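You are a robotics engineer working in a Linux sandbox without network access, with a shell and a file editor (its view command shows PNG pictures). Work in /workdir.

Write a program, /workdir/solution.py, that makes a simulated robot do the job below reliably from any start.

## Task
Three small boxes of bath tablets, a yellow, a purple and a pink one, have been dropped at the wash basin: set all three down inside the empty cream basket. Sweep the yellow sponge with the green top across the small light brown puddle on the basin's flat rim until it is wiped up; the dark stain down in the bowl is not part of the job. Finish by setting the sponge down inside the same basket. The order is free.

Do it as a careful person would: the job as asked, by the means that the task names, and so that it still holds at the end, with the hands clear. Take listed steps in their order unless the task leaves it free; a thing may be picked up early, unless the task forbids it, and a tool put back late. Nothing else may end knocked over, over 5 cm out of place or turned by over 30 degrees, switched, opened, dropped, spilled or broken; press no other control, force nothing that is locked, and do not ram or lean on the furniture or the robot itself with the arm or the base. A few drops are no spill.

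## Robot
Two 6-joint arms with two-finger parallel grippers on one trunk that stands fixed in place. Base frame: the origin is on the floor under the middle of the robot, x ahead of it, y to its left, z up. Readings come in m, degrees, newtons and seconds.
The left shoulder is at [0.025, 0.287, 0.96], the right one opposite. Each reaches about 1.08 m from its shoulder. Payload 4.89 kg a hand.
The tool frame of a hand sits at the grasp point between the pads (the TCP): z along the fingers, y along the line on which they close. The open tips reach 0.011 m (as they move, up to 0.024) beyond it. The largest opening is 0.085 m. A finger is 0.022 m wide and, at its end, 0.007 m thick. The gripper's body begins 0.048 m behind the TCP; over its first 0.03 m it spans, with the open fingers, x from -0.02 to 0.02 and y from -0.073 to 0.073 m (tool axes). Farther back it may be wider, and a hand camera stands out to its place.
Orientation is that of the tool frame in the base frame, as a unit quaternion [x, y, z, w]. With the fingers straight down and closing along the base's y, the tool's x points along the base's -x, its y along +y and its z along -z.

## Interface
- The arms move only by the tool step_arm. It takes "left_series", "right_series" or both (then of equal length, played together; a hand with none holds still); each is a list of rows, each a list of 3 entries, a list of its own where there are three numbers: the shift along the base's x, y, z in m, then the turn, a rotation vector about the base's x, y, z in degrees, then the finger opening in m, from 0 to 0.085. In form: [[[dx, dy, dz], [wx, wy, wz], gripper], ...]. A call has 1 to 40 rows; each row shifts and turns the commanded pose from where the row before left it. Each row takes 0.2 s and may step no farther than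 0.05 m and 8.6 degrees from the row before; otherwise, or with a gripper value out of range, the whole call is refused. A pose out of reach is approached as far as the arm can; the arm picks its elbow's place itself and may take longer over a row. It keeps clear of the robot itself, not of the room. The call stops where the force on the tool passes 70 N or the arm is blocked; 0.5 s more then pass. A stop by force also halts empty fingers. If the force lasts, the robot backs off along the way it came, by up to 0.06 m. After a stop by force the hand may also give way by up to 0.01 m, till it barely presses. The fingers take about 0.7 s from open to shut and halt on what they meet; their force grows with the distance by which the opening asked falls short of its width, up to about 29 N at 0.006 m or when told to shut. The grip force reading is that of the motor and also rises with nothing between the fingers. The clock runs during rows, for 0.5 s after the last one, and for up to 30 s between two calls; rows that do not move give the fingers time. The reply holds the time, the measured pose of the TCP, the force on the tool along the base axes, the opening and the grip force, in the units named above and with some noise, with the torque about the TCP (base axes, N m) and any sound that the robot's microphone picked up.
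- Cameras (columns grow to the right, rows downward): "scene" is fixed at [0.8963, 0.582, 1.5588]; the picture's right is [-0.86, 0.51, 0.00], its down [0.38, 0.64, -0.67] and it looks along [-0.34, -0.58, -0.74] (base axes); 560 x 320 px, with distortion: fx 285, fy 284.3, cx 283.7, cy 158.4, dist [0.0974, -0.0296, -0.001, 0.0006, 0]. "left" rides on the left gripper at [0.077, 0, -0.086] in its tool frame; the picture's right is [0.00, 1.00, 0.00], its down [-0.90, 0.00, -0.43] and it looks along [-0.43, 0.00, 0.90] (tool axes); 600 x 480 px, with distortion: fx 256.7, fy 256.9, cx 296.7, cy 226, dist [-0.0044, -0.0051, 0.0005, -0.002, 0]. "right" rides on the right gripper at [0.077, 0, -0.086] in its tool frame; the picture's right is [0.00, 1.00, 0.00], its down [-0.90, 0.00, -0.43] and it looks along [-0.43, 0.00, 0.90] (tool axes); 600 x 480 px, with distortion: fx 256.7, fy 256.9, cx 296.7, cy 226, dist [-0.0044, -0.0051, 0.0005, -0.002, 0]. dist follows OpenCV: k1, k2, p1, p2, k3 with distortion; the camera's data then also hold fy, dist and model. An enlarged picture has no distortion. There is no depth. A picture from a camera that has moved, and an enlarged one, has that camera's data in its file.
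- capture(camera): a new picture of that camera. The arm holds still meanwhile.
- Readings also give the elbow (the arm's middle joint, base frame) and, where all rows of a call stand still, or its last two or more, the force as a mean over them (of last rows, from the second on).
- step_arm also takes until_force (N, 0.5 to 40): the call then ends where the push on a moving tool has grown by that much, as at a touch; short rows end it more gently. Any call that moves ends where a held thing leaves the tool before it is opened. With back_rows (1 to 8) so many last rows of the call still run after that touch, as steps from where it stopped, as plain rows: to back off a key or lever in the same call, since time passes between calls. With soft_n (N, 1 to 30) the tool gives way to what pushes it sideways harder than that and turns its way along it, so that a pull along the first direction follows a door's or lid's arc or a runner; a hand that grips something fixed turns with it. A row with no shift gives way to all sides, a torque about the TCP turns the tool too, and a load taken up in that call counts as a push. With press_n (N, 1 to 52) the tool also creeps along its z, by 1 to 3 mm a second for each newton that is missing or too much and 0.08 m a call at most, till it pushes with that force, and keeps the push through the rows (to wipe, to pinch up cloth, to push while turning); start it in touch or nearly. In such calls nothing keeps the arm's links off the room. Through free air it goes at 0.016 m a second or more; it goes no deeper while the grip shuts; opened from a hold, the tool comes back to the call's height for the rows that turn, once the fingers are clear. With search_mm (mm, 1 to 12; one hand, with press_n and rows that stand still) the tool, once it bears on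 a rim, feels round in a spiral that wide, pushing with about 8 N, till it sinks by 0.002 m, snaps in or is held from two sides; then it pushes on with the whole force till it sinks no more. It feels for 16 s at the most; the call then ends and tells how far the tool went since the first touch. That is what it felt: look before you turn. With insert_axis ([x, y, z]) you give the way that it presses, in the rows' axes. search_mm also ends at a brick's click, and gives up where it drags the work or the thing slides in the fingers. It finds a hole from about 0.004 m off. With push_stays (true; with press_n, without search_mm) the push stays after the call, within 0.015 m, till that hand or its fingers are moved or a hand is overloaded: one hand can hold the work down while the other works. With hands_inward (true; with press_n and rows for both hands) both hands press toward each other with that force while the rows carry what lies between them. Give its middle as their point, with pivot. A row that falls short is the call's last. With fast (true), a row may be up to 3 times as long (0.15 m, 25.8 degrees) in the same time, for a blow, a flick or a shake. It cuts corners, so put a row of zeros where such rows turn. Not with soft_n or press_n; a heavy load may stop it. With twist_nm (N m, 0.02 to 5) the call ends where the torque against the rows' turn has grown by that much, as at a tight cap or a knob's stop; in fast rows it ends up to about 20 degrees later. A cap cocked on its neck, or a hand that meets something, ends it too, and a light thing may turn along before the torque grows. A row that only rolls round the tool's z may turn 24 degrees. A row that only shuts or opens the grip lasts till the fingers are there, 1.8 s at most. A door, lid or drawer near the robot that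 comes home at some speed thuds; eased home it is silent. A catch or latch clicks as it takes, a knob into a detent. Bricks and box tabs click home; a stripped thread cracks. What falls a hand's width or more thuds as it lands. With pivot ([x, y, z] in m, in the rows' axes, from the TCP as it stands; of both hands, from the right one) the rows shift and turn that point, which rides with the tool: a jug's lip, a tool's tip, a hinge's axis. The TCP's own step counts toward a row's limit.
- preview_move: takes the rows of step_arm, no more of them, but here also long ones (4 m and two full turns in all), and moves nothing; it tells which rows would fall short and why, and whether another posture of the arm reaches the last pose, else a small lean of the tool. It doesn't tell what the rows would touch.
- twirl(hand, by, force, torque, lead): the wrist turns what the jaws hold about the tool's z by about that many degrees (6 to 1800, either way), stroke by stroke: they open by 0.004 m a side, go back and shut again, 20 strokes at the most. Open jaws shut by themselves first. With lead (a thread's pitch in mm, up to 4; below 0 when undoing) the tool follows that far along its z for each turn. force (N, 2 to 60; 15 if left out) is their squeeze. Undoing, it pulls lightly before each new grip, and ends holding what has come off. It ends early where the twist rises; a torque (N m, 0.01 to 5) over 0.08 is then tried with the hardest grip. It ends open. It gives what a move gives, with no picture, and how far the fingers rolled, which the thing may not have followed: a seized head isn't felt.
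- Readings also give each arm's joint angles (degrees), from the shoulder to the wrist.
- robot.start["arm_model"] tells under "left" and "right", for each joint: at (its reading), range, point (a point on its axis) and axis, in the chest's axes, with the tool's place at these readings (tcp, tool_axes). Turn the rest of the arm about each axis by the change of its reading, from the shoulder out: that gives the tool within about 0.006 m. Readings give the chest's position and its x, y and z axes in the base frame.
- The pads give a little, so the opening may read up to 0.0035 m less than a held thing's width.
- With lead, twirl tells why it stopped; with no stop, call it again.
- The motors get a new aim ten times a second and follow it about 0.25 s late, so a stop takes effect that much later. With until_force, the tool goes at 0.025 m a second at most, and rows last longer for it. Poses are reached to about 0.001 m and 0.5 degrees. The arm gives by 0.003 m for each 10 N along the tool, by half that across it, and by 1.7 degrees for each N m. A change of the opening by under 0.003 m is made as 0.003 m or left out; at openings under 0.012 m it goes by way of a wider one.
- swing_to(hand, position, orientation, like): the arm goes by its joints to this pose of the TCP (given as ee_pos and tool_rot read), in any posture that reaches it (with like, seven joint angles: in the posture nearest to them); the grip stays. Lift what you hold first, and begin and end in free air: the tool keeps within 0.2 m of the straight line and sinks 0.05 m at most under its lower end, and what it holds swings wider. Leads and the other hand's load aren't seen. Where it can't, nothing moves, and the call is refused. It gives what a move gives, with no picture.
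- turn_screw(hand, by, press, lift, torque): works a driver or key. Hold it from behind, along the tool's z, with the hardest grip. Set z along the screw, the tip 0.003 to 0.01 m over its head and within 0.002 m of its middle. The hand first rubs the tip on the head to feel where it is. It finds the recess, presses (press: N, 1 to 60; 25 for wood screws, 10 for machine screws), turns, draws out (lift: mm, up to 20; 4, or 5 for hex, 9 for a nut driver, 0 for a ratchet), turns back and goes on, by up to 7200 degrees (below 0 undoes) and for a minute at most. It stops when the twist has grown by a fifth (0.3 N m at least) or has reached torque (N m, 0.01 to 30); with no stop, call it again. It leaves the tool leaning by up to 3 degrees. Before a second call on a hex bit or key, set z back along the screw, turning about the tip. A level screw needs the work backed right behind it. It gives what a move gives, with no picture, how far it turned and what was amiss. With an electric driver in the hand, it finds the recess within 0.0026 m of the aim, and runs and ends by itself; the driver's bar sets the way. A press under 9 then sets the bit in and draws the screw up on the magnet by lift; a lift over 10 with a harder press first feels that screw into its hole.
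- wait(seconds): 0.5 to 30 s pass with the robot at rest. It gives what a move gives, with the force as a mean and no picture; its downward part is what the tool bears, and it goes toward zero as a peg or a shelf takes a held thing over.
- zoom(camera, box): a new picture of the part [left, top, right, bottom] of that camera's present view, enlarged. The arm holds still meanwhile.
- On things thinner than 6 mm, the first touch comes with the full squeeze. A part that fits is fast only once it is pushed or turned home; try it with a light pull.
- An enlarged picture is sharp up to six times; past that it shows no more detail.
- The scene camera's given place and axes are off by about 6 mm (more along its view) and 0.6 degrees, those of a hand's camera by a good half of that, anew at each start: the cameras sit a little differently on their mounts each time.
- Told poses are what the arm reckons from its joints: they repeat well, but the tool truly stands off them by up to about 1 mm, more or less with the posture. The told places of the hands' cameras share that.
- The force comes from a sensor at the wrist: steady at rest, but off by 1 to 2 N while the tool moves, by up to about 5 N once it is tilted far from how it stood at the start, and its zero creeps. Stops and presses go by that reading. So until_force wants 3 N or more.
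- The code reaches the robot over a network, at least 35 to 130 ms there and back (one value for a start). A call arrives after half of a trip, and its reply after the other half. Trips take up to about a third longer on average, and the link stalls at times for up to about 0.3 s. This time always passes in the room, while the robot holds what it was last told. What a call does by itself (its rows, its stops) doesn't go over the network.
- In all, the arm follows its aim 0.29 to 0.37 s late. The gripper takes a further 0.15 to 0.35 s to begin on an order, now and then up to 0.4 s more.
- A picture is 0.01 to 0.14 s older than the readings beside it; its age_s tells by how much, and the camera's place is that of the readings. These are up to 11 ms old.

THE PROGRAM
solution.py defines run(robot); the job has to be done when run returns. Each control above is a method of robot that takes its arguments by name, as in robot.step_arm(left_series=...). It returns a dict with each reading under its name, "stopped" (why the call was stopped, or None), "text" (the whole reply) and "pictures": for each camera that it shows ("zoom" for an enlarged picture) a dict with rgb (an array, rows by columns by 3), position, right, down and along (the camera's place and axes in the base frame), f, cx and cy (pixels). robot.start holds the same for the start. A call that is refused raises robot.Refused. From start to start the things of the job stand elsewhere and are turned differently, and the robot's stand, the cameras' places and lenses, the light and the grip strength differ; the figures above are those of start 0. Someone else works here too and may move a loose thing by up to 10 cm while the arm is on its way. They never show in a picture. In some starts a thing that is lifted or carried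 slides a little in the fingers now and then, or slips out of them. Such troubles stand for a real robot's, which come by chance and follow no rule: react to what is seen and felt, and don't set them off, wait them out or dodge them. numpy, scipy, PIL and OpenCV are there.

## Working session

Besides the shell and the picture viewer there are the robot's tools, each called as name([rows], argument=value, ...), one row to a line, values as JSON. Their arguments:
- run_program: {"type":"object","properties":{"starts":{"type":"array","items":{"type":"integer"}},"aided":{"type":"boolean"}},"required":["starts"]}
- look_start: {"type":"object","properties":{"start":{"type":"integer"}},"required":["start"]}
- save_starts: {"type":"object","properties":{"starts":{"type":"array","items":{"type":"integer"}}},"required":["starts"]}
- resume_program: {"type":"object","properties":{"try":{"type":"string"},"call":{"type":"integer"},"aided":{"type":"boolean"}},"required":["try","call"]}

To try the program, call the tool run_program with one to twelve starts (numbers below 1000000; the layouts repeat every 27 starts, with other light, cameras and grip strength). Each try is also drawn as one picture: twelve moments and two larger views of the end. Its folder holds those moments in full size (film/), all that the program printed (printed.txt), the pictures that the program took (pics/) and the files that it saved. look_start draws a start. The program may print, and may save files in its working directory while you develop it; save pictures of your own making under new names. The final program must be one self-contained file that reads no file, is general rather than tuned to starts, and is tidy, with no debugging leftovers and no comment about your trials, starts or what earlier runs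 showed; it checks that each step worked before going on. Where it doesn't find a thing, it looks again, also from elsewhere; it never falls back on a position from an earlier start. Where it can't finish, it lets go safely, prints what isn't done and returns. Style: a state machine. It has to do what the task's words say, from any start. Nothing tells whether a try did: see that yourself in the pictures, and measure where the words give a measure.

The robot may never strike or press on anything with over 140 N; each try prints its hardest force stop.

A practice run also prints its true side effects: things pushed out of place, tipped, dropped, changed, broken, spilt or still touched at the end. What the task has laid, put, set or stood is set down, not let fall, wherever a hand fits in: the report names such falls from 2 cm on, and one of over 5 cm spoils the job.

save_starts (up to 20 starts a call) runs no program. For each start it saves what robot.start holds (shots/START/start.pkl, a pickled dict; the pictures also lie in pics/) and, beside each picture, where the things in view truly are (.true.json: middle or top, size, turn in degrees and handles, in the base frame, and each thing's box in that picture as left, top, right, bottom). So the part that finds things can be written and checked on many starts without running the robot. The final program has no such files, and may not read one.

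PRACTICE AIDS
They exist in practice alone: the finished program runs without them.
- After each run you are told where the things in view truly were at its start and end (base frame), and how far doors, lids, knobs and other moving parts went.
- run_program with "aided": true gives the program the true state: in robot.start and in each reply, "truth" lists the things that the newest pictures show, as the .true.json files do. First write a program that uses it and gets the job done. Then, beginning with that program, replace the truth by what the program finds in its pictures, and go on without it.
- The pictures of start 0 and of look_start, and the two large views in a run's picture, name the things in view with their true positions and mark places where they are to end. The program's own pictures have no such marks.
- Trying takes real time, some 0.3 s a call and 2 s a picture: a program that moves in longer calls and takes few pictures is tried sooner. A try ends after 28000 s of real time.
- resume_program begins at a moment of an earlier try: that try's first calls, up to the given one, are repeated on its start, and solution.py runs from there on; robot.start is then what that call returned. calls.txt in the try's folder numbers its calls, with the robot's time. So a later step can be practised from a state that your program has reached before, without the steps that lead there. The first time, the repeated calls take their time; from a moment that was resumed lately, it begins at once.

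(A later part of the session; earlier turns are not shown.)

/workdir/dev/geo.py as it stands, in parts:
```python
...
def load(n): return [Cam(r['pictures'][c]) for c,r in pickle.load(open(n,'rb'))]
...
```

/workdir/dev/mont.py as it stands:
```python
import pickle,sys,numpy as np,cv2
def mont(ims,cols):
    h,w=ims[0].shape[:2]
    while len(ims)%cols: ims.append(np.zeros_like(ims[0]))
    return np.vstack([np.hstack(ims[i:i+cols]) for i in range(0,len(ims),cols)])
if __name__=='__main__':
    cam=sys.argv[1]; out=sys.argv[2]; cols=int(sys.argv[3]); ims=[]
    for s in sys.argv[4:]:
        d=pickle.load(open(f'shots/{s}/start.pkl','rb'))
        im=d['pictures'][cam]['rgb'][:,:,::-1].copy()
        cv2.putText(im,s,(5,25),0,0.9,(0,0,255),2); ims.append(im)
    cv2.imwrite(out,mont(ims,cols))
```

View /workdir/dev/m1.png

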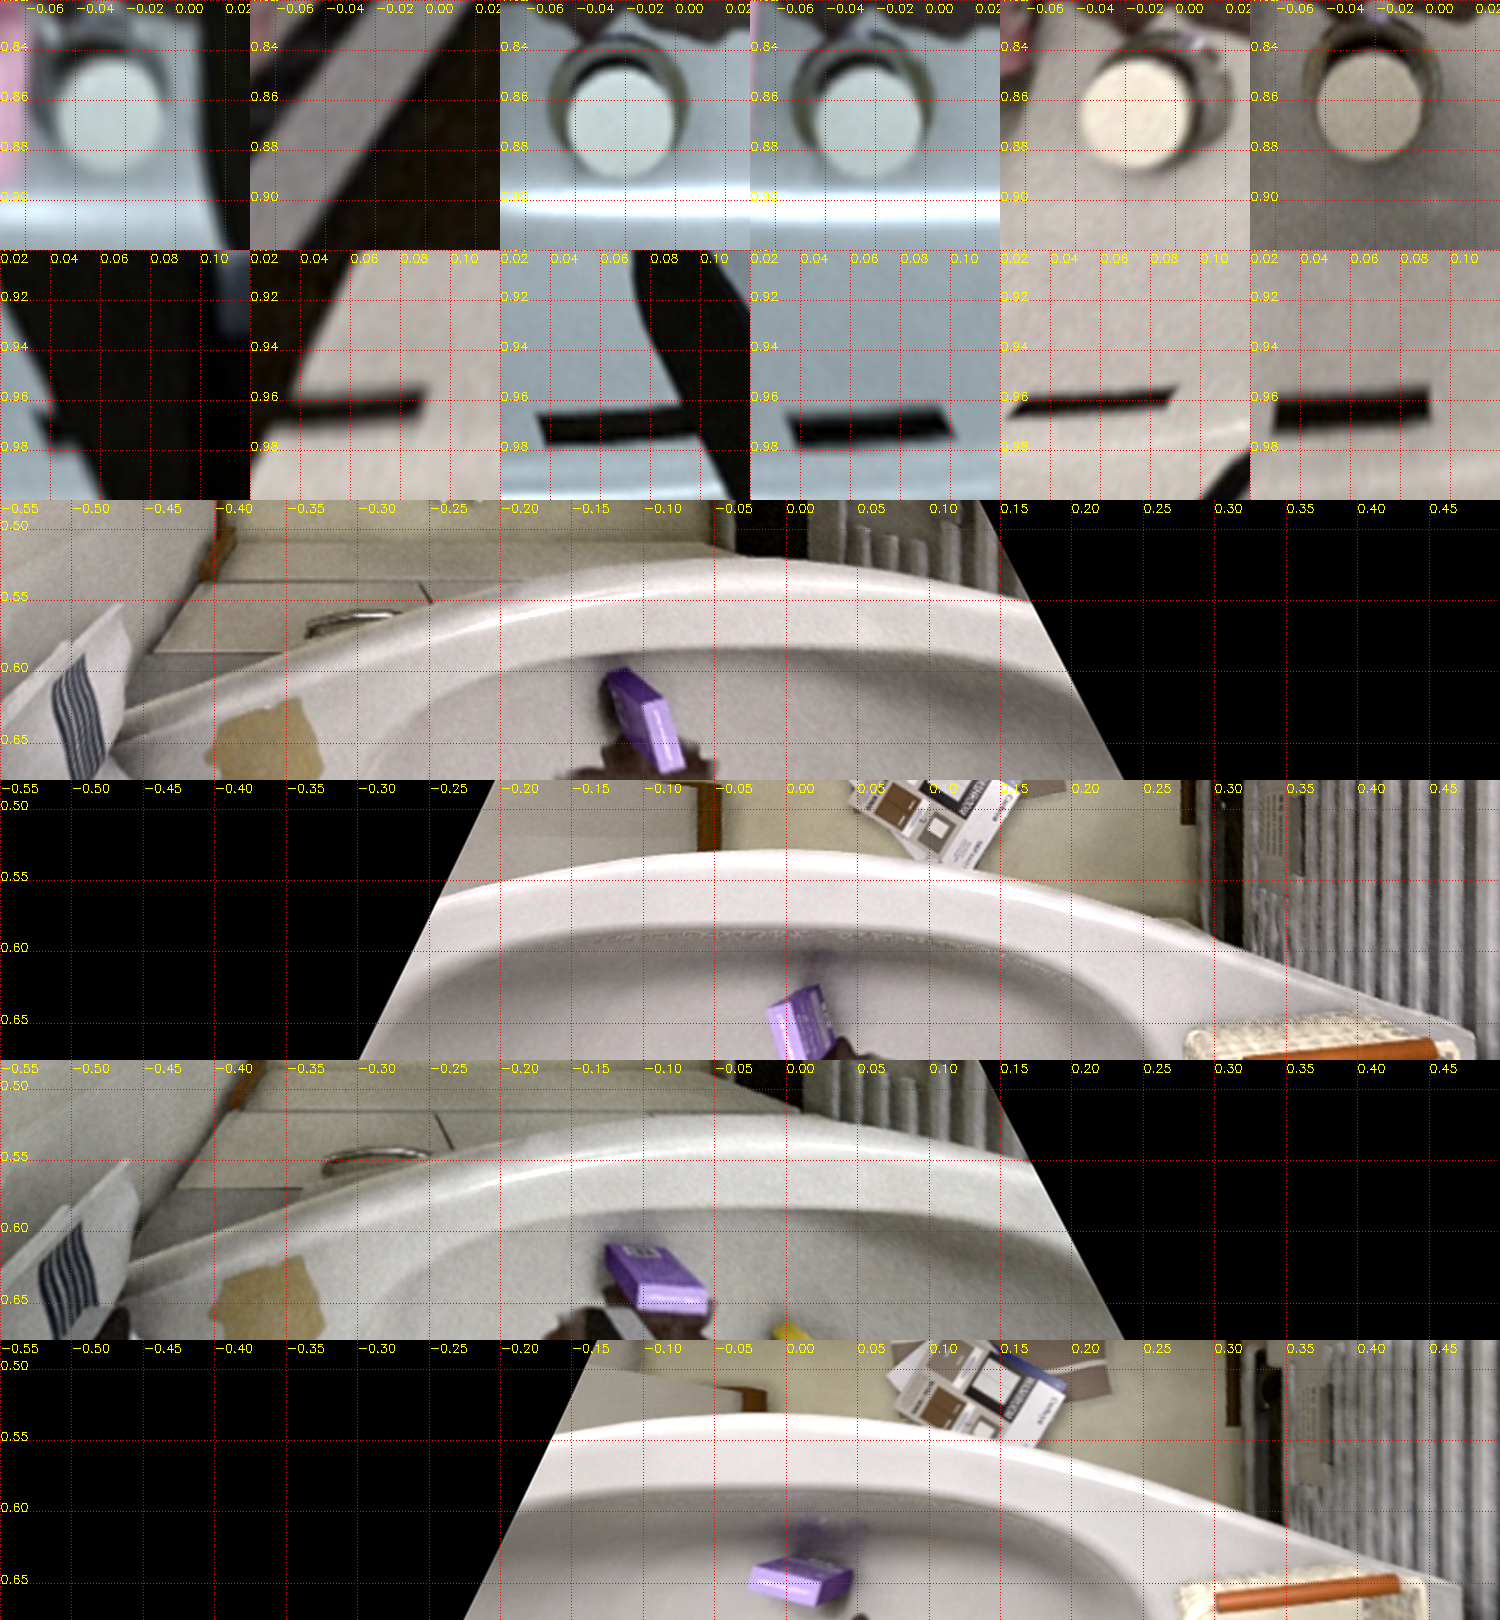

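```bash
cd /workdir; ls -la . dev runs; cat dev/base.py; echo ------; cat dev/geo.py; echo ------; cat dev/kin.py
```

```text
.:
total 32
drwxr-xr-x  7 agent agent 4096 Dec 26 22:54 .
drwxr-xr-x 22 root  root  4096 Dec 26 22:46 ..
drwxr-xr-x  2 agent agent 4096 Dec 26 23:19 dev
drwxr-xr-x  2 agent agent 4096 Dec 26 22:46 pics
drwxr-xr-x  8 agent agent 4096 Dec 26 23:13 runs
drwxr-xr-x 29 agent agent 4096 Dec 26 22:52 shots
-rw-r--r--  1 agent agent 2383 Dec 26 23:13 solution.py
drwxr-xr-x  3 agent agent 4096 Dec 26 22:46 start0

dev:
total 3292
drwxr-xr-x 2 agent agent    4096 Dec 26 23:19 .
drwxr-xr-x 7 agent agent    4096 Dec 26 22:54 ..
-rw-r--r-- 1 agent agent    1407 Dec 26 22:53 base.py
-rw-r--r-- 1 agent agent    2004 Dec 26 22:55 geo.py
-rw-r--r-- 1 agent agent    1463 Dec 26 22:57 kin.py
-rw-r--r-- 1 agent agent 2435972 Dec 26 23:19 m1.png
-rw-r--r-- 1 agent agent  868262 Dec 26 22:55 m2.png
-rw-r--r-- 1 agent agent     553 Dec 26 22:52 mont.py
-rw-r--r-- 1 agent agent     490 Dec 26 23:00 sm.py
-rw-r--r-- 1 agent agent    1588 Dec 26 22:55 t1.py
-rw-r--r-- 1 agent agent     696 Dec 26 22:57 t2.py
-rw-r--r-- 1 agent agent     892 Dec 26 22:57 t3.py
-rw-r--r-- 1 agent agent    1328 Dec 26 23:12 t4.py
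-rw-r--r-- 1 agent agent     795 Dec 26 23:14 t5.py
-rw-r--r-- 1 agent agent    2477 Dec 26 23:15 t6.py
-rw-r--r-- 1 agent agent     942 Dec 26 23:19 t7.py
-rw-r--r-- 1 agent agent     630 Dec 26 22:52 tab.py
-rw-r--r-- 1 agent agent    1052 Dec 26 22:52 tab2.py

runs:
total 32
drwxr-xr-x 8 agent agent 4096 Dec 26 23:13 .
drwxr-xr-x 7 agent agent 4096 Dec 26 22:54 ..
drwxr-xr-x 4 agent agent 4096 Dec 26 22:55 003_start0
drwxr-xr-x 4 agent agent 4096 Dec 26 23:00 004_start0
drwxr-xr-x 4 agent agent 4096 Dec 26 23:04 005_start10
drwxr-xr-x 4 agent agent 4096 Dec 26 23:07 006_start10
drwxr-xr-x 4 agent agent 4096 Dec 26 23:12 007_start0
drwxr-xr-x 4 agent agent 4096 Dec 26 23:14 008_start0
import numpy as np, pickle
from scipy.spatial.transform import Rotation as Rot
DOWN = Rot.from_quat([0,1,0,0])
class Bot:
    def __init__(s, robot):
        s.r=robot; s.last=robot.start; s.op={'left':0.085,'right':0.085}; s.shots=[]
    def pose(s,h): return np.array(s.last[h+'_ee_pos']), Rot.from_quat(s.last[h+'_tool_rot'])
    def move(s,h,p=None,R=None,op=None,v=0.03,w=7.0,**kw):
        p0,R0=s.pose(h)
        p=p0 if p is None else np.array(p,float); R=R0 if R is None else R
        if op is not None: s.op[h]=op
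        d=p-p0; rv=(R*R0.inv()).as_rotvec(degrees=True)
        n=max(1,int(np.ceil(max(np.linalg.norm(d)/v,np.linalg.norm(rv)/w))))
        rows=[[list(map(float,d/n)),list(map(float,rv/n)),s.op[h]]]*n
        for i in range(0,n,40):
            s.last=s.r.step_arm(**{h+'_series':rows[i:i+40]},**kw)
            if s.last['stopped']: print('STOP',s.last['stopped']); break
        p1,R1=s.pose(h)
        print(h,np.round(p1,3),'err',np.round(np.linalg.norm(p1-p),4),round(np.degrees((R*R1.inv()).magnitude()),1),s.last[h+'_joint angles'],s.last[h+'_contact_force'],list(s.last['pictures']))
        return s.last
    def cap(s,c):
        r=s.r.capture(camera=c); s.shots.append((c,r)); return r['pictures'][c]
    def save(s,n): pickle.dump(s.shots,open(n,'wb'))
def ori(yaw=0,tx=0,ty=0): return Rot.from_rotvec([tx,ty,0],degrees=True)*Rot.from_euler('z',yaw,degrees=True)*DOWN
------
import numpy as np, cv2, pickle
class Cam:
    def __init__(s,p):
        s.rgb=p['rgb']; s.pos=np.array(p['position'],float); s.R=np.array([p['right'],p['down'],p['along']],float)
        s.K=np.array([[p['f'],0,p['cx']],[0,p.get('fy',p['f']),p['cy']],[0,0,1.]]); s.d=np.array(p.get('dist',np.zeros(5)),float)
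    def proj(s,P):
        P=np.asarray(P,float); q=(P-s.pos)@s.R.T; z=q[...,2]; x=q[...,0]/z; y=q[...,1]/z; r2=x*x+y*y; k1,k2,p1,p2,k3=s.d
        g=1+k1*r2+k2*r2*r2
        u=x*g+2*p1*x*y+p2*(r2+2*x*x); v=y*g+p1*(r2+2*y*y)+2*p2*x*y
        o=np.stack([u*s.K[0,0]+s.K[0,2],v*s.K[1,1]+s.K[1,2]],-1); o[(z<0.01)|(r2>3)]=-1e3
        return o
    def ray(s,uv):
        n=cv2.undistortPoints(np.array(uv,float).reshape(-1,1,2),s.K,s.d).reshape(-1,2)
        d=np.c_[n,np.ones(len(n))]@s.R; return d/np.linalg.norm(d,axis=1,keepdims=True)
    def on(s,uv,val,ax=2):
        d=s.ray(uv); return s.pos+d*((val-s.pos[ax])/d[:,ax])[:,None]
def tri(obs):
    A=np.zeros((3,3));b=np.zeros(3)
    for c,uv in obs:
        d=c.ray(uv)[0]; M=np.eye(3)-np.outer(d,d); A+=M; b+=M@c.pos
    p=np.linalg.solve(A,b)
    return np.round(p,3),[round(float(np.linalg.norm(c.proj(p[None])[0]-uv)),1) for c,uv in obs]
def load(n): return [Cam(r['pictures'][c]) for c,r in pickle.load(open(n,'rb'))]
def ortho(c,z,x0,x1,y0,y1,res=0.001,grid=0.05):
    X,Y=np.meshgrid(np.arange(x0,x1,res),np.arange(y0,y1,res),indexing='ij')
    uv=c.proj(np.stack([X,Y,np.full_like(X,z)],-1)).astype(np.float32)
    im=cv2.remap(c.rgb[:,:,::-1],uv[...,0],uv[...,1],cv2.INTER_CUBIC)
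    im=np.clip(im*1.3,0,255).astype(np.uint8)
    if grid:
        for x in np.arange(np.ceil(x0/grid)*grid,x1,grid):
            r=int(round((x-x0)/res)); im[min(r,im.shape[0]-1),::3]=(0,0,255); cv2.putText(im,f'{x:.2f}',(0,r),0,0.4,(0,255,255))
        for y in np.arange(np.ceil(y0/grid)*grid,y1,grid):
            r=int(round((y-y0)/res)); im[::3,min(r,im.shape[1]-1)]=(0,0,255); cv2.putText(im,f'{y:.2f}',(r,12),0,0.4,(0,255,255))
    return im
------
import numpy as np
from scipy.spatial.transform import Rotation as Rot
class Arm:
    def __init__(s,start,hand):
        m=start['arm_model'][hand]; c=np.array(start['chest position']); A=np.array(start['chest axes'])
        s.used=[i for i,r in enumerate(m['range']) if r[1]>r[0]]
        s.q0=np.radians(m['at'])[s.used]; s.lim=np.radians(m['range'])[s.used]
        s.pt=np.array(m['point'])[s.used]@A+c; s.ax=np.array(m['axis'])[s.used]@A
        s.ax/=np.linalg.norm(s.ax,axis=1,keepdims=True)
        s.tcp=np.array(m['tcp'])@A+c; s.R0=(np.array(m['tool_axes'])@A).T
    def fk(s,q):
        n=len(q); R=np.tile(np.eye(3),(n,1,1)); t=np.zeros((n,3)); P=[];W=[]
        for i in range(6):
            p=R@s.pt[i]+t; w=R@s.ax[i]; P.append(p); W.append(w)
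            T=Rot.from_rotvec(w*(q[:,i]-s.q0[i])[:,None]).as_matrix()
            R=T@R; t=np.einsum('nij,nj->ni',T,t-p)+p
        return R@s.tcp+t,R@s.R0,np.stack(P,1),np.stack(W,1)
    def ik(s,p,R,it=40):
        q=np.tile(s.q0,(len(p),1))
        for _ in range(it):
            p1,R1,P,W=s.fk(q)
            e=np.c_[p-p1,0.3*Rot.from_matrix(R@R1.transpose(0,2,1)).as_rotvec()]
            J=np.concatenate([np.cross(W,p1[:,None]-P),0.3*W],2)
            dq=np.linalg.solve(J@J.transpose(0,2,1)+1e-4*np.eye(6),J@e[...,None])[...,0]
            dq*=np.minimum(1,0.4/(np.abs(dq).max(1,keepdims=True)+1e-9))
            q=q+dq; q[:,2]=np.clip(q[:,2],0.1,2.8)
        return q,np.linalg.norm(e,axis=1)
```

View /workdir/start0/pics/000_scene.png

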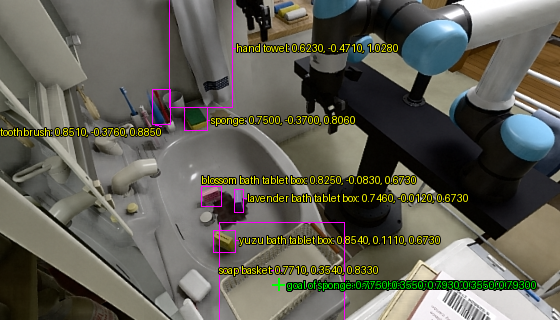

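View /workdir/start0/pics/000_left.png

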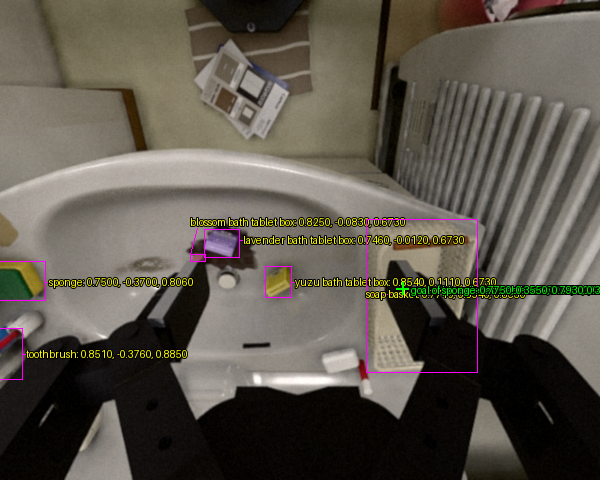

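View /workdir/start0/pics/000_right.png

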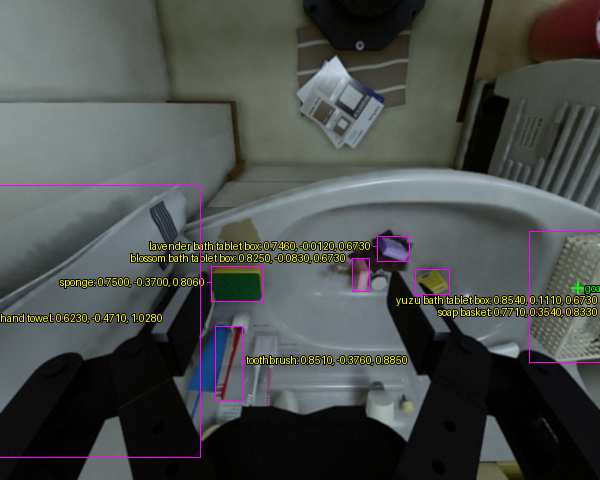

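```bash
cd /workdir; cat > dev/tab3.py <<'E'
import json,pickle,numpy as np,glob
def truth(s):
    T={}
    for c in ('scene','left','right'):
        d=json.load(open(f'shots/{s}/pics/000_{c}.true.json'))
        for t in (d['things'] if isinstance(d,dict) else d):
            k=t['name']+('_top' if 'top' in t else '')
            T.setdefault(k,t)
    return T
if __name__=='__main__':
  for s in range(27):
    T=truth(s); st=pickle.load(open(f'shots/{s}/start.pkl','rb'))
    sp=T['sponge']['centre']
    f=lambda n:('%.3f %.3f %4.0f'%(*T[n+' bath tablet box']['centre'][:2],T[n+' bath tablet box']['yaw'])) if n+' bath tablet box' in T else '-'
    print(s,'off %.2f'%(sp[1]+0.37),'|',f('yuzu'),'|',f('lavender'),'|',f('blossom'),'|',np.round(st['left_ee_pos'],2),np.round(st['right_ee_pos'],2), np.round(st['pictures']['scene']['position'],2))
  print(json.dumps(truth(0),indent=0).replace('\n',' ')[:3000])
E
python dev/tab3.py
```

```text
0 off 0.00 | 0.854 0.111  123 | 0.746 -0.012 -111 | 0.825 -0.083  177 | [0.54 0.16 1.09] [ 0.5  -0.25  1.14] [0.9  0.58 1.56]
1 off -0.05 | 0.815 -0.014 -125 | 0.692 -0.091 -132 | 0.796 -0.113 -114 | [0.53 0.18 1.06] [ 0.56 -0.39  1.07] [0.6  0.66 1.47]
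2 off 0.00 | 0.821 0.043 -149 | 0.691 -0.035 -164 | 0.850 -0.118  180 | [0.6  0.19 1.08] [ 0.5  -0.33  1.09] [0.91 0.57 1.56]
3 off -0.05 | 0.780 0.024   19 | 0.729 -0.119  116 | 0.807 -0.176  -35 | [0.55 0.09 1.06] [ 0.55 -0.4   1.11] [0.97 0.63 1.42]
4 off -0.10 | 0.832 -0.095 -123 | 0.729 -0.112  153 | 0.796 -0.238  -28 | [0.56 0.05 1.07] [ 0.51 -0.4   1.09] [0.71 0.64 1.45]
5 off -0.10 | 0.792 -0.104  158 | 0.679 -0.133  176 | 0.799 -0.170  161 | [0.47 0.09 1.15] [ 0.56 -0.4   1.09] [0.88 0.5  1.57]
6 off -0.05 | 0.833 0.063 -138 | 0.706 -0.062   -2 | 0.778 -0.178  128 | [0.54 0.13 1.12] [ 0.49 -0.27  1.07] [0.83 0.47 1.63]
7 off -0.05 | 0.807 -0.026  159 | 0.720 -0.061 -101 | 0.864 -0.190  106 | [0.56 0.07 1.11] [ 0.55 -0.31  1.14] [0.87 0.46 1.63]
8 off -0.10 | 0.793 -0.114  -47 | 0.685 -0.129  -91 | 0.781 -0.234 -135 | [0.56 0.08 1.09] [ 0.56 -0.45  1.15] [0.85 0.4  1.66]
9 off -0.10 | 0.796 0.008  -97 | 0.689 -0.130  170 | 0.789 -0.173  -40 | [0.55 0.08 1.09] [ 0.54 -0.38  1.09] [0.62 0.66 1.42]
10 off 0.00 | 0.799 -0.010  -44 | 0.670 -0.049 -104 | 0.834 -0.131 -120 | [0.65 0.23 1.09] [ 0.47 -0.31  1.09] [0.99 0.69 1.38]
11 off -0.05 | 0.811 -0.060   61 | 0.675 -0.116  -57 | 0.820 -0.171    9 | [0.55 0.08 1.09] [ 0.49 -0.27  1.05] [0.83 0.64 1.48]
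12 off -0.05 | 0.773 0.055   98 | 0.673 -0.072   92 | 0.820 -0.136 -168 | [0.55 0.13 1.14] [ 0.47 -0.31  1.1 ] [0.8  0.69 1.41]
13 off 0.00 | 0.798 0.132   32 | 0.705 -0.026   86 | 0.861 -0.070 -148 | [0.52 0.2  1.15] [ 0.47 -0.3   1.06] [0.95 0.53 1.58]
14 off -0.05 | 0.777 0.088  -33 | 0.709 -0.101  139 | 0.830 -0.137 -123 | [0.54 0.15 1.11] [ 0.57 -0.29  1.15] [0.97 0.6  1.45]
15 off -0.10 | 0.820 -0.022 -164 | 0.701 -0.100  -63 | 0.804 -0.185  -81 | [0.54 0.14 1.11] [ 0.5  -0.38  1.16] [0.94 0.59 1.44]
16 off -0.10 | 0.854 -0.019  150 | 0.740 -0.138 -116 | 0.854 -0.239 -137 | [0.54 0.15 1.15] [ 0.63 -0.39  1.06] [0.99 0.89 1.62]
17 off -0.05 | 0.838 0.046  -28 | 0.736 -0.111  135 | 0.862 -0.142 -172 | [0.55 0.09 1.12] [ 0.54 -0.4   1.15] [0.78 0.48 1.64]
18 off -0.10 | 0.841 -0.004   75 | 0.710 -0.151 -171 | 0.790 -0.217   32 | [0.55 0.08 1.09] [ 0.42 -0.37  1.08] [0.75 0.48 1.61]
19 off -0.10 | 0.809 -0.067 -170 | 0.691 -0.112  -70 | 0.863 -0.227  -51 | [0.47 0.06 1.15] [ 0.42 -0.37  1.12] [0.89 0.52 1.54]
20 off -0.05 | 0.804 -0.078   55 | 0.668 -0.101  122 | 0.872 -0.147  -50 | [0.54 0.16 1.09] [ 0.48 -0.29  1.06] [0.56 0.72 1.39]
21 off -0.05 | 0.828 -0.004   -9 | 0.689 -0.098  -96 | 0.812 -0.158 -120 | [0.53 0.17 1.07] [ 0.61 -0.34  1.13] [0.54 0.5  1.63]
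22 off 0.00 | 0.788 0.071  -91 | 0.684 -0.054  -88 | 0.800 -0.112 -102 | [0.54 0.16 1.14] [ 0.55 -0.32  1.13] [0.83 0.54 1.61]
23 off -0.05 | 0.751 0.049  -20 | 0.697 -0.076  159 | 0.798 -0.122   -6 | [0.57 0.17 1.15] [ 0.5  -0.26  1.07] [0.74 0.7  1.4 ]
24 off -0.05 | 0.815 0.077   75 | 0.744 -0.110  -32 | 0.864 -0.133    9 | [0.6  0.2  1.09] [ 0.54 -0.36  1.16] [0.96 0.57 1.5 ]
25 off -0.10 | 0.828 -0.118   66 | 0.708 -0.166  123 | 0.828 -0.236    7 | [0.47 0.02 1.13] [ 0.54 -0.47  1.11] [0.69 0.64 1.46]
26 off -0.10 | 0.825 -0.107  108 | 0.753 -0.123   72 | 0.873 -0.189 -165 | [0.59 0.12 1.1 ] [ 0.57 -0.4   1.09] [0.75 0.64 1.45]
{ "yuzu bath tablet box": { "name": "yuzu bath tablet box", "centre": [ 0.854, 0.111, 0.673 ], "size": [ 0.06, 0.022, 0.06 ], "yaw": 123.0, "tilt": 0, "foot_top_z": [ 0.643, 0.703 ], "box": [ 213, 230, 235, 252 ] }, "soap basket_top": { "name": "soap basket", "top": [ 0.775, 0.355, 0.793 ], "size": [ 0.11, 0.24 ], "yaw": -84.0 }, "lavender bath tablet box": { "name": "lavender bath tablet box", "centre": [ 0.746, -0.012, 0.673 ], "size": [ 0.06, 0.022, 0.06 ], "yaw": -111.0, "tilt": 0, "foot_top_z": [ 0.643, 0.703 ], "box": [ 234, 189, 243, 212 ] }, "blossom bath tablet box": { "name": "blossom bath tablet box", "centre": [ 0.825, -0.083, 0.673 ], "size": [ 0.06, 0.022, 0.06 ], "yaw": 177.0, "tilt": 0, "foot_top_z": [ 0.643, 0.703 ], "box": [ 201, 186, 221, 206 ] }, "sponge": { "name": "sponge", "centre": [ 0.75, -0.37, 0.806 ], "corners": [ [ 0.78, -0.415, 0.793 ], [ 0.78, -0.325, 0.793 ], [ 0.72, -0.325, 0.793 ], [ 0.72, -0.415, 0.819 ] ], "top_z": 0.822, "box": [ 184, 107, 207, 130 ] }, "hand towel": { "name": "hand towel", "centre": [ 0.623, -0.471, 1.028 ], "corners": [ [ 0.694, -0.484, 1.131 ], [ 0.677, -0.441, 0.791 ], [ 0.548, -0.46,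 0.904 ], [ 0.555, -0.482, 1.222 ] ], "top_z": 1.259, "own_corners": [ [ 0.677, -0.441, 0.791 ], [ 0.555, -0.466, 0.771 ], [ 0.555, -0.475, 0.836 ], [ 0.686, -0.483, 0.842 ] ], "lies_open": 0.05, "box": [ 169, -7, 232, 107 ] }, "soap basket": { "name": "soap basket", "centre": [ 0.771, 0.354, 0.833 ], "size": [ 0.135, 0.278, 0.086 ], "yaw": -84.0, "tilt": 0, "foot_top_z": [ 0.79, 0.876 ], "box": [ 219, 222, 344, 322 ] }, "toothbrush": { "name": "toothbrush", "centre": [ 0.851, -0.376, 0.885 ], "size": [ 0.01, 0.017, 0.175 ], "yaw": 10.0, "tilt": 0, "foot_top_z": [ 0.798, 0.973 ], "box": [ 152, 89, 170, 124 ] } }
```

```bash
cd /workdir; python -c "
import pickle
st=pickle.load(open('shots/0/start.pkl','rb'))
print(st['arm_model']); print({k:(v if k!='rgb' else v.shape) for k,v in st['pictures']['left'].items()})
"; ls runs/004_start0 runs/004_start0/*/ | head -60; cat dev/t6.py
```

```text
{'left': {'at': [14.68, 5.5, 0.0, 91.88, 97.42, 89.98, 14.69], 'range': [[-170.0, 170.0], [-95.0, 112.0], [0.0, 0.0], [2.0, 164.0], [-66.0, 273.0], [-170.0, 170.0], [-175.0, 175.0]], 'point': [[0.06, 0.42, 0.0], [0.025, 0.2865, 0.0], [0.025, 0.2865, 0.0], [0.0976, 0.4029, 0.423], [0.4737, 0.3044, 0.3727], [0.4415, 0.1816, 0.3727], [0.5383, 0.1562, 0.2728]], 'axis': [[0.0, 0.0, -1.0], [0.2533, 0.9674, 0.0], [0.0, 0.0, 0.0], [0.2533, 0.9674, 0.0], [-0.2533, -0.9674, 0.0], [0.9674, -0.2533, 0.0007], [-0.0006, 0.0004, 1.0]], 'slides': [False, False, False, False, False, False, False], 'tcp': [0.5384, 0.1561, 0.1307], 'tool_axes': [[-1.0, -0.0002, -0.0006], [-0.0002, 1.0, -0.0004], [0.0006, -0.0004, -1.0]]}, 'right': {'at': [4.44, -5.37, 0.0, 95.45, 90.01, 89.99, 4.39], 'range': [[-170.0, 170.0], [-95.0, 112.0], [0.0, 0.0], [2.0, 164.0], [-66.0, 273.0], [-170.0, 170.0], [-175.0, 175.0]],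 'point': [[0.06, -0.42, 0.0], [0.0493, -0.2824, 0.0], [0.0493, -0.2824, 0.0], [0.0198, -0.4161, 0.4231], [0.4107, -0.3858, 0.4225], [0.4008, -0.2591, 0.4225], [0.5004, -0.2514, 0.3224]], 'axis': [[0.0, 0.0, 1.0], [-0.0774, 0.997, 0.0], [0.0, 0.0, 0.0], [-0.0774, 0.997, 0.0], [0.0774, -0.997, 0.0], [-0.997, -0.0774, 0.0014], [-0.0014, 0.0001, -1.0]], 'slides': [False, False, False, False, False, False, False], 'tcp': [0.5002, -0.2514, 0.1804], 'tool_axes': [[-1.0, -0.0008, 0.0014], [-0.0008, 1.0, 0.0002], [-0.0014, 0.0001, -1.0]]}}
{'position': array([0.4615, 0.1545, 1.1758]), 'right': array([ 9.e-04,  1.e+00, -5.e-04]), 'down': array([ 9.023e-01, -5.000e-04,  4.310e-01]), 'along': array([ 4.310e-01, -9.000e-04, -9.023e-01]), 'f': 256.7, 'cx': 296.7, 'cy': 226.0, 'fy': 256.9, 'dist': array([-0.0044, -0.0051,  0.0005, -0.002 ,  0.    ]), 'model': 'radial', 'age_s': 0.02, 'rgb': (480, 600, 3)}
runs/004_start0:
calls.txt
film
film.png
pics
printed.txt
solution.py
survey.pkl

runs/004_start0/film/:
00_0s.png
01_5s.png
02_11s.png
03_18s.png
04_23s.png
05_28s.png
06_35s.png
07_41s.png
08_47s.png
09_53s.png
10_59s.png
11_62s.png

runs/004_start0/pics/:
000_left.json
000_left.png
000_right.json
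000_right.png
000_scene.json
000_scene.png
002_zoom.json
002_zoom.png
006_right.json
006_right.png
009_right.json
009_right.png
016_right.json
016_right.png
019_right.json
019_right.png
023_right.json
023_right.png
026_right.json
026_right.png
027_zoom.json
027_zoom.png
033_right.json
033_right.png
036_right.json
036_right.png
037_zoom.json
037_zoom.png
043_right.json
043_right.png
046_right.json
046_right.png
047_zoom.json
047_zoom.png
import sys,glob,json; sys.path.insert(0,'dev')
from geo import *
from scipy.spatial.transform import Rotation as Rot
import itertools
np.set_printoptions(precision=2,suppress=True,linewidth=200)
S=np.array(list(itertools.product((-.5,.5),repeat=3)))
acc={}
for s in range(27):
    d=pickle.load(open(f'shots/{s}/start.pkl','rb'))
    th={}
    for c in ['left','right','scene']:
        for t in json.load(open(f'shots/{s}/pics/000_{c}.true.json'))['things']: th[t['name']+('_top' if 'top' in t else '')]=t
    off=th['sponge']['centre'][1]+0.37
    line=f'{s} '
    for cn in ('left','right','scene'):
        c=Cam(d['pictures'][cn]); im=cv2.GaussianBlur(c.rgb.astype(np.float32),(0,0),0.8)
        X,Y=np.meshgrid(np.arange(0.6,0.95,0.01),np.arange(-0.25,0.22,0.01)+off)
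        uv=c.proj(np.stack([X,Y,X*0+0.79],-1)).reshape(-1,2).round().astype(int); ok=(uv>=0).all(1)&(uv[:,0]<im.shape[1])&(uv[:,1]<im.shape[0])
        px=im[uv[ok,1],uv[ok,0]]; px=px[px.mean(1)>50]
        g=np.median(px/px.mean(1,keepdims=True),0); L=np.median(px.mean(1))
        line+=f'{cn} {g} {L:.0f} | '
        w=im/g/L; hsv=cv2.cvtColor(w.astype(np.float32),cv2.COLOR_RGB2HSV)
        def take(name,P):
            m=np.zeros(im.shape[:2],np.uint8); q=c.proj(P)
            if q.min()<0: return
            cv2.fillConvexPoly(m,cv2.convexHull(q.round().astype(np.int32)),1); m=cv2.erode(m,np.ones((7,7)))
            v=hsv[(m>0)&(im.max(2)>35)]
            if len(v)>30: acc.setdefault((name,cn=='scene'),[]).append(v[::max(1,len(v)//200)])
        for n in ('yuzu','lavender','blossom'):
            t=th[n+' bath tablet box']; take(n,np.array(t['centre'])+Rot.from_euler('z',t['yaw'],degrees=True).apply(S*t['size']))
        take('green',np.array([0.75,-0.37+off,0.822])+S*[0.055,0.085,0])
        take('puddle',np.array([0.652,-0.36+off,0.79])+S*[0.04,0.04,0])
        take('basket',np.array([0.8,0.357+off,0.793])+S*[0.15,0.09,0])
        take('stain',np.array([0.79,-0.02+off,0.643])+S*[0.06,0.07,0])
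        take('rim',np.array([0.555,-0.02+off,0.79])+S*[0.03,0.2,0])
        take('floor',np.array([0.65,-0.35+off,0.0])+S*[0.1,0.15,0])
        take('handle',np.array([0.639,0.341+off,0.87])+S*[0.02,0.08,0.02])
    print(line)
for k,v in sorted(acc.items()):
    v=np.vstack(v); h=v[:,0].copy()
    if k[0] in('blossom','stain','handle'): h=(h+180)%360-180
    q=[2,10,25,50,75,90,98]
    print(k,'H',np.percentile(h,q).round(0),'S',np.percentile(v[:,1],q),'V',np.percentile(v[:,2],q))
```

View /workdir/runs/004_start0/film.png

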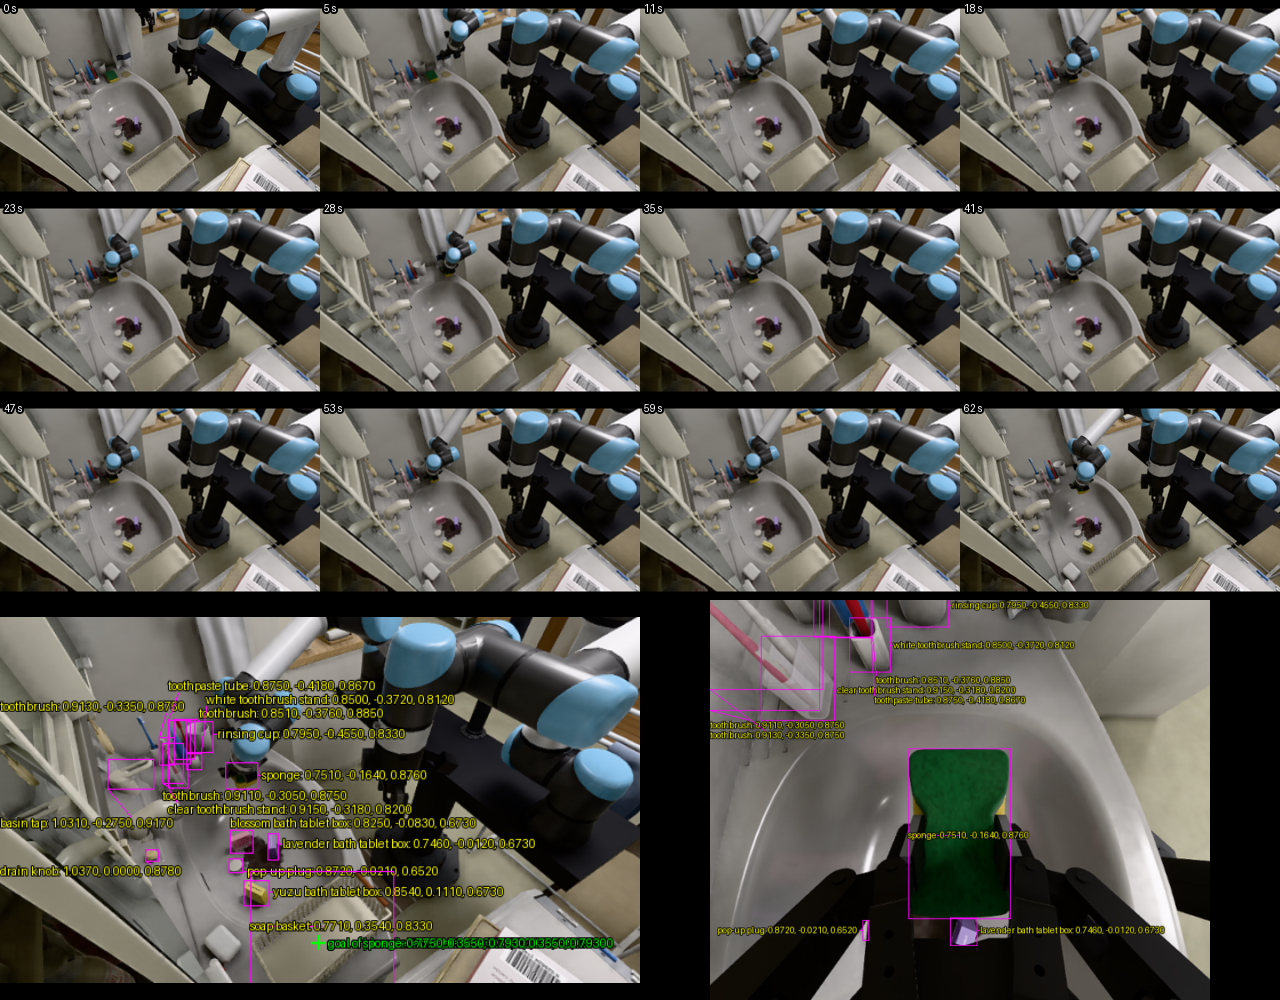

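```bash
cd /workdir; cat runs/004_start0/solution.py | sed -n '23,200p'; cat dev/sm.py; ls runs/003_start0/pics
```

```text
    def save(s,n): pickle.dump(s.shots,open(n,'wb'))
def ori(yaw=0,tx=0,ty=0): return Rot.from_rotvec([tx,ty,0],degrees=True)*Rot.from_euler('z',yaw,degrees=True)*DOWN
def run(robot):
    b=Bot(robot)
    for t in robot.start['truth']: print(t if 'tablet' not in t['name'] else '')
    b.move('left',[0.6,0.3,1.1],ori(-31))
    z=robot.zoom(camera='scene',box=[280,40,480,240]); b.shots.append(('zoom',z))
    R=ori(90,-38,0); ax=R.as_matrix()[:,2]
    g=np.array([0.75,-0.358,0.822])
    b.move('right',[0.62,-0.25,1.0],R)
    b.move('right',g-0.08*ax,R,op=0.08); b.cap('right')
    b.move('right',g,R,v=0.01,until_force=6); b.cap('right')
    for op in (0.058,0.054,0.05,0.045,0.04):
        b.op['right']=op
        r=b.last=robot.step_arm(right_series=[[[0,0,0],[0,0,0],op]]*3); print(op,r['right_opening'],r['right_grasp_force'],r['right_contact_force'])
        if r['right_grasp_force']>15: break
    b.cap('right')
    b.move('right',g+[0,0,0.02],R); b.cap('right'); print(b.last['right_opening'],b.last['right_grasp_force'])
    r=b.move('right',g+[0,0.005,-0.01],R,v=0.004,until_force=4); print(r['text'])
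    for k in range(3):
        rows=[[[0,0,0],[0,0,0],op]]*3+[[[-0.01,0,0],[0,0,0],op]]*12
        if k: rows=[[[0,0,0],[0,0,0],op]]*3+[[[-0.01,0,0],[0,0,0],op]]*12+[[[0.01,0,0],[0,0,0],op]]*12
        r=b.last=robot.step_arm(right_series=rows,press_n=6,insert_axis=[0,0,-1]); print(r['text'])
        b.cap('right')
        p,_=b.pose('right')
        b.move('right',p+[0,0,0.04],R); b.move('right',[0.72,-0.27,0.9],R); b.cap('right')
        z=robot.zoom(camera='scene',box=[170,85,260,155]); b.shots.append(('zoom',z))
        b.move('right',g+[0,0.005,0.02],R); b.move('right',g+[0,0.005,-0.01],R,v=0.004,until_force=4)
    b.move('right',g+[0,0.03,0.06],R)
    b.move('right',[0.75,-0.15,0.9],R)
    b.save('survey.pkl')
import pickle,sys,cv2,numpy as np
sys.path.insert(0,'dev')
from mont import mont
sh=pickle.load(open(sys.argv[1],'rb'))
idx=[int(a) for a in sys.argv[4:]] or range(len(sh))
ims=[]
for i in idx:
    c,r=sh[i]; im=r['pictures'][c]['rgb'][:,:,::-1].copy()
    if c=='zoom': print({k:v for k,v in r['pictures'][c].items() if k!='rgb'},im.shape)
    im=cv2.resize(im,(600,480)); cv2.putText(im,str(i),(5,25),0,0.9,(0,0,255),2); ims.append(im)
cv2.imwrite(sys.argv[2],mont(ims,int(sys.argv[3])))
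000_left.json
000_left.png
000_right.json
000_right.png
000_scene.json
000_scene.png
002_left.json
002_left.png
004_right.json
004_right.png
005_scene.json
005_scene.png
007_right.json
007_right.png
008_scene.json
008_scene.png
010_right.json
010_right.png
011_scene.json
011_scene.png
013_right.json
013_right.png
014_scene.json
014_scene.png
016_right.json
016_right.png
017_scene.json
017_scene.png
019_right.json
019_right.png
020_scene.json
020_scene.png
022_right.json
022_right.png
023_scene.json
023_scene.png
025_right.json
025_right.png
026_scene.json
026_scene.png
028_right.json
028_right.png
029_scene.json
029_scene.png
031_right.json
031_right.png
032_scene.json
032_scene.png
034_right.json
034_right.png
035_scene.json
035_scene.png
037_right.json
037_right.png
038_scene.json
038_scene.png
040_left.json
040_left.png
041_scene.json
041_scene.png
043_left.json
043_left.png
044_scene.json
044_scene.png
046_left.json
046_left.png
047_scene.json
047_scene.png
049_left.json
049_left.png
050_scene.json
050_scene.png
052_left.json
052_left.png
053_scene.json
053_scene.png
055_left.json
055_left.png
056_scene.json
056_scene.png
058_left.json
058_left.png
059_scene.json
059_scene.png
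061_left.json
061_left.png
062_scene.json
062_scene.png
```

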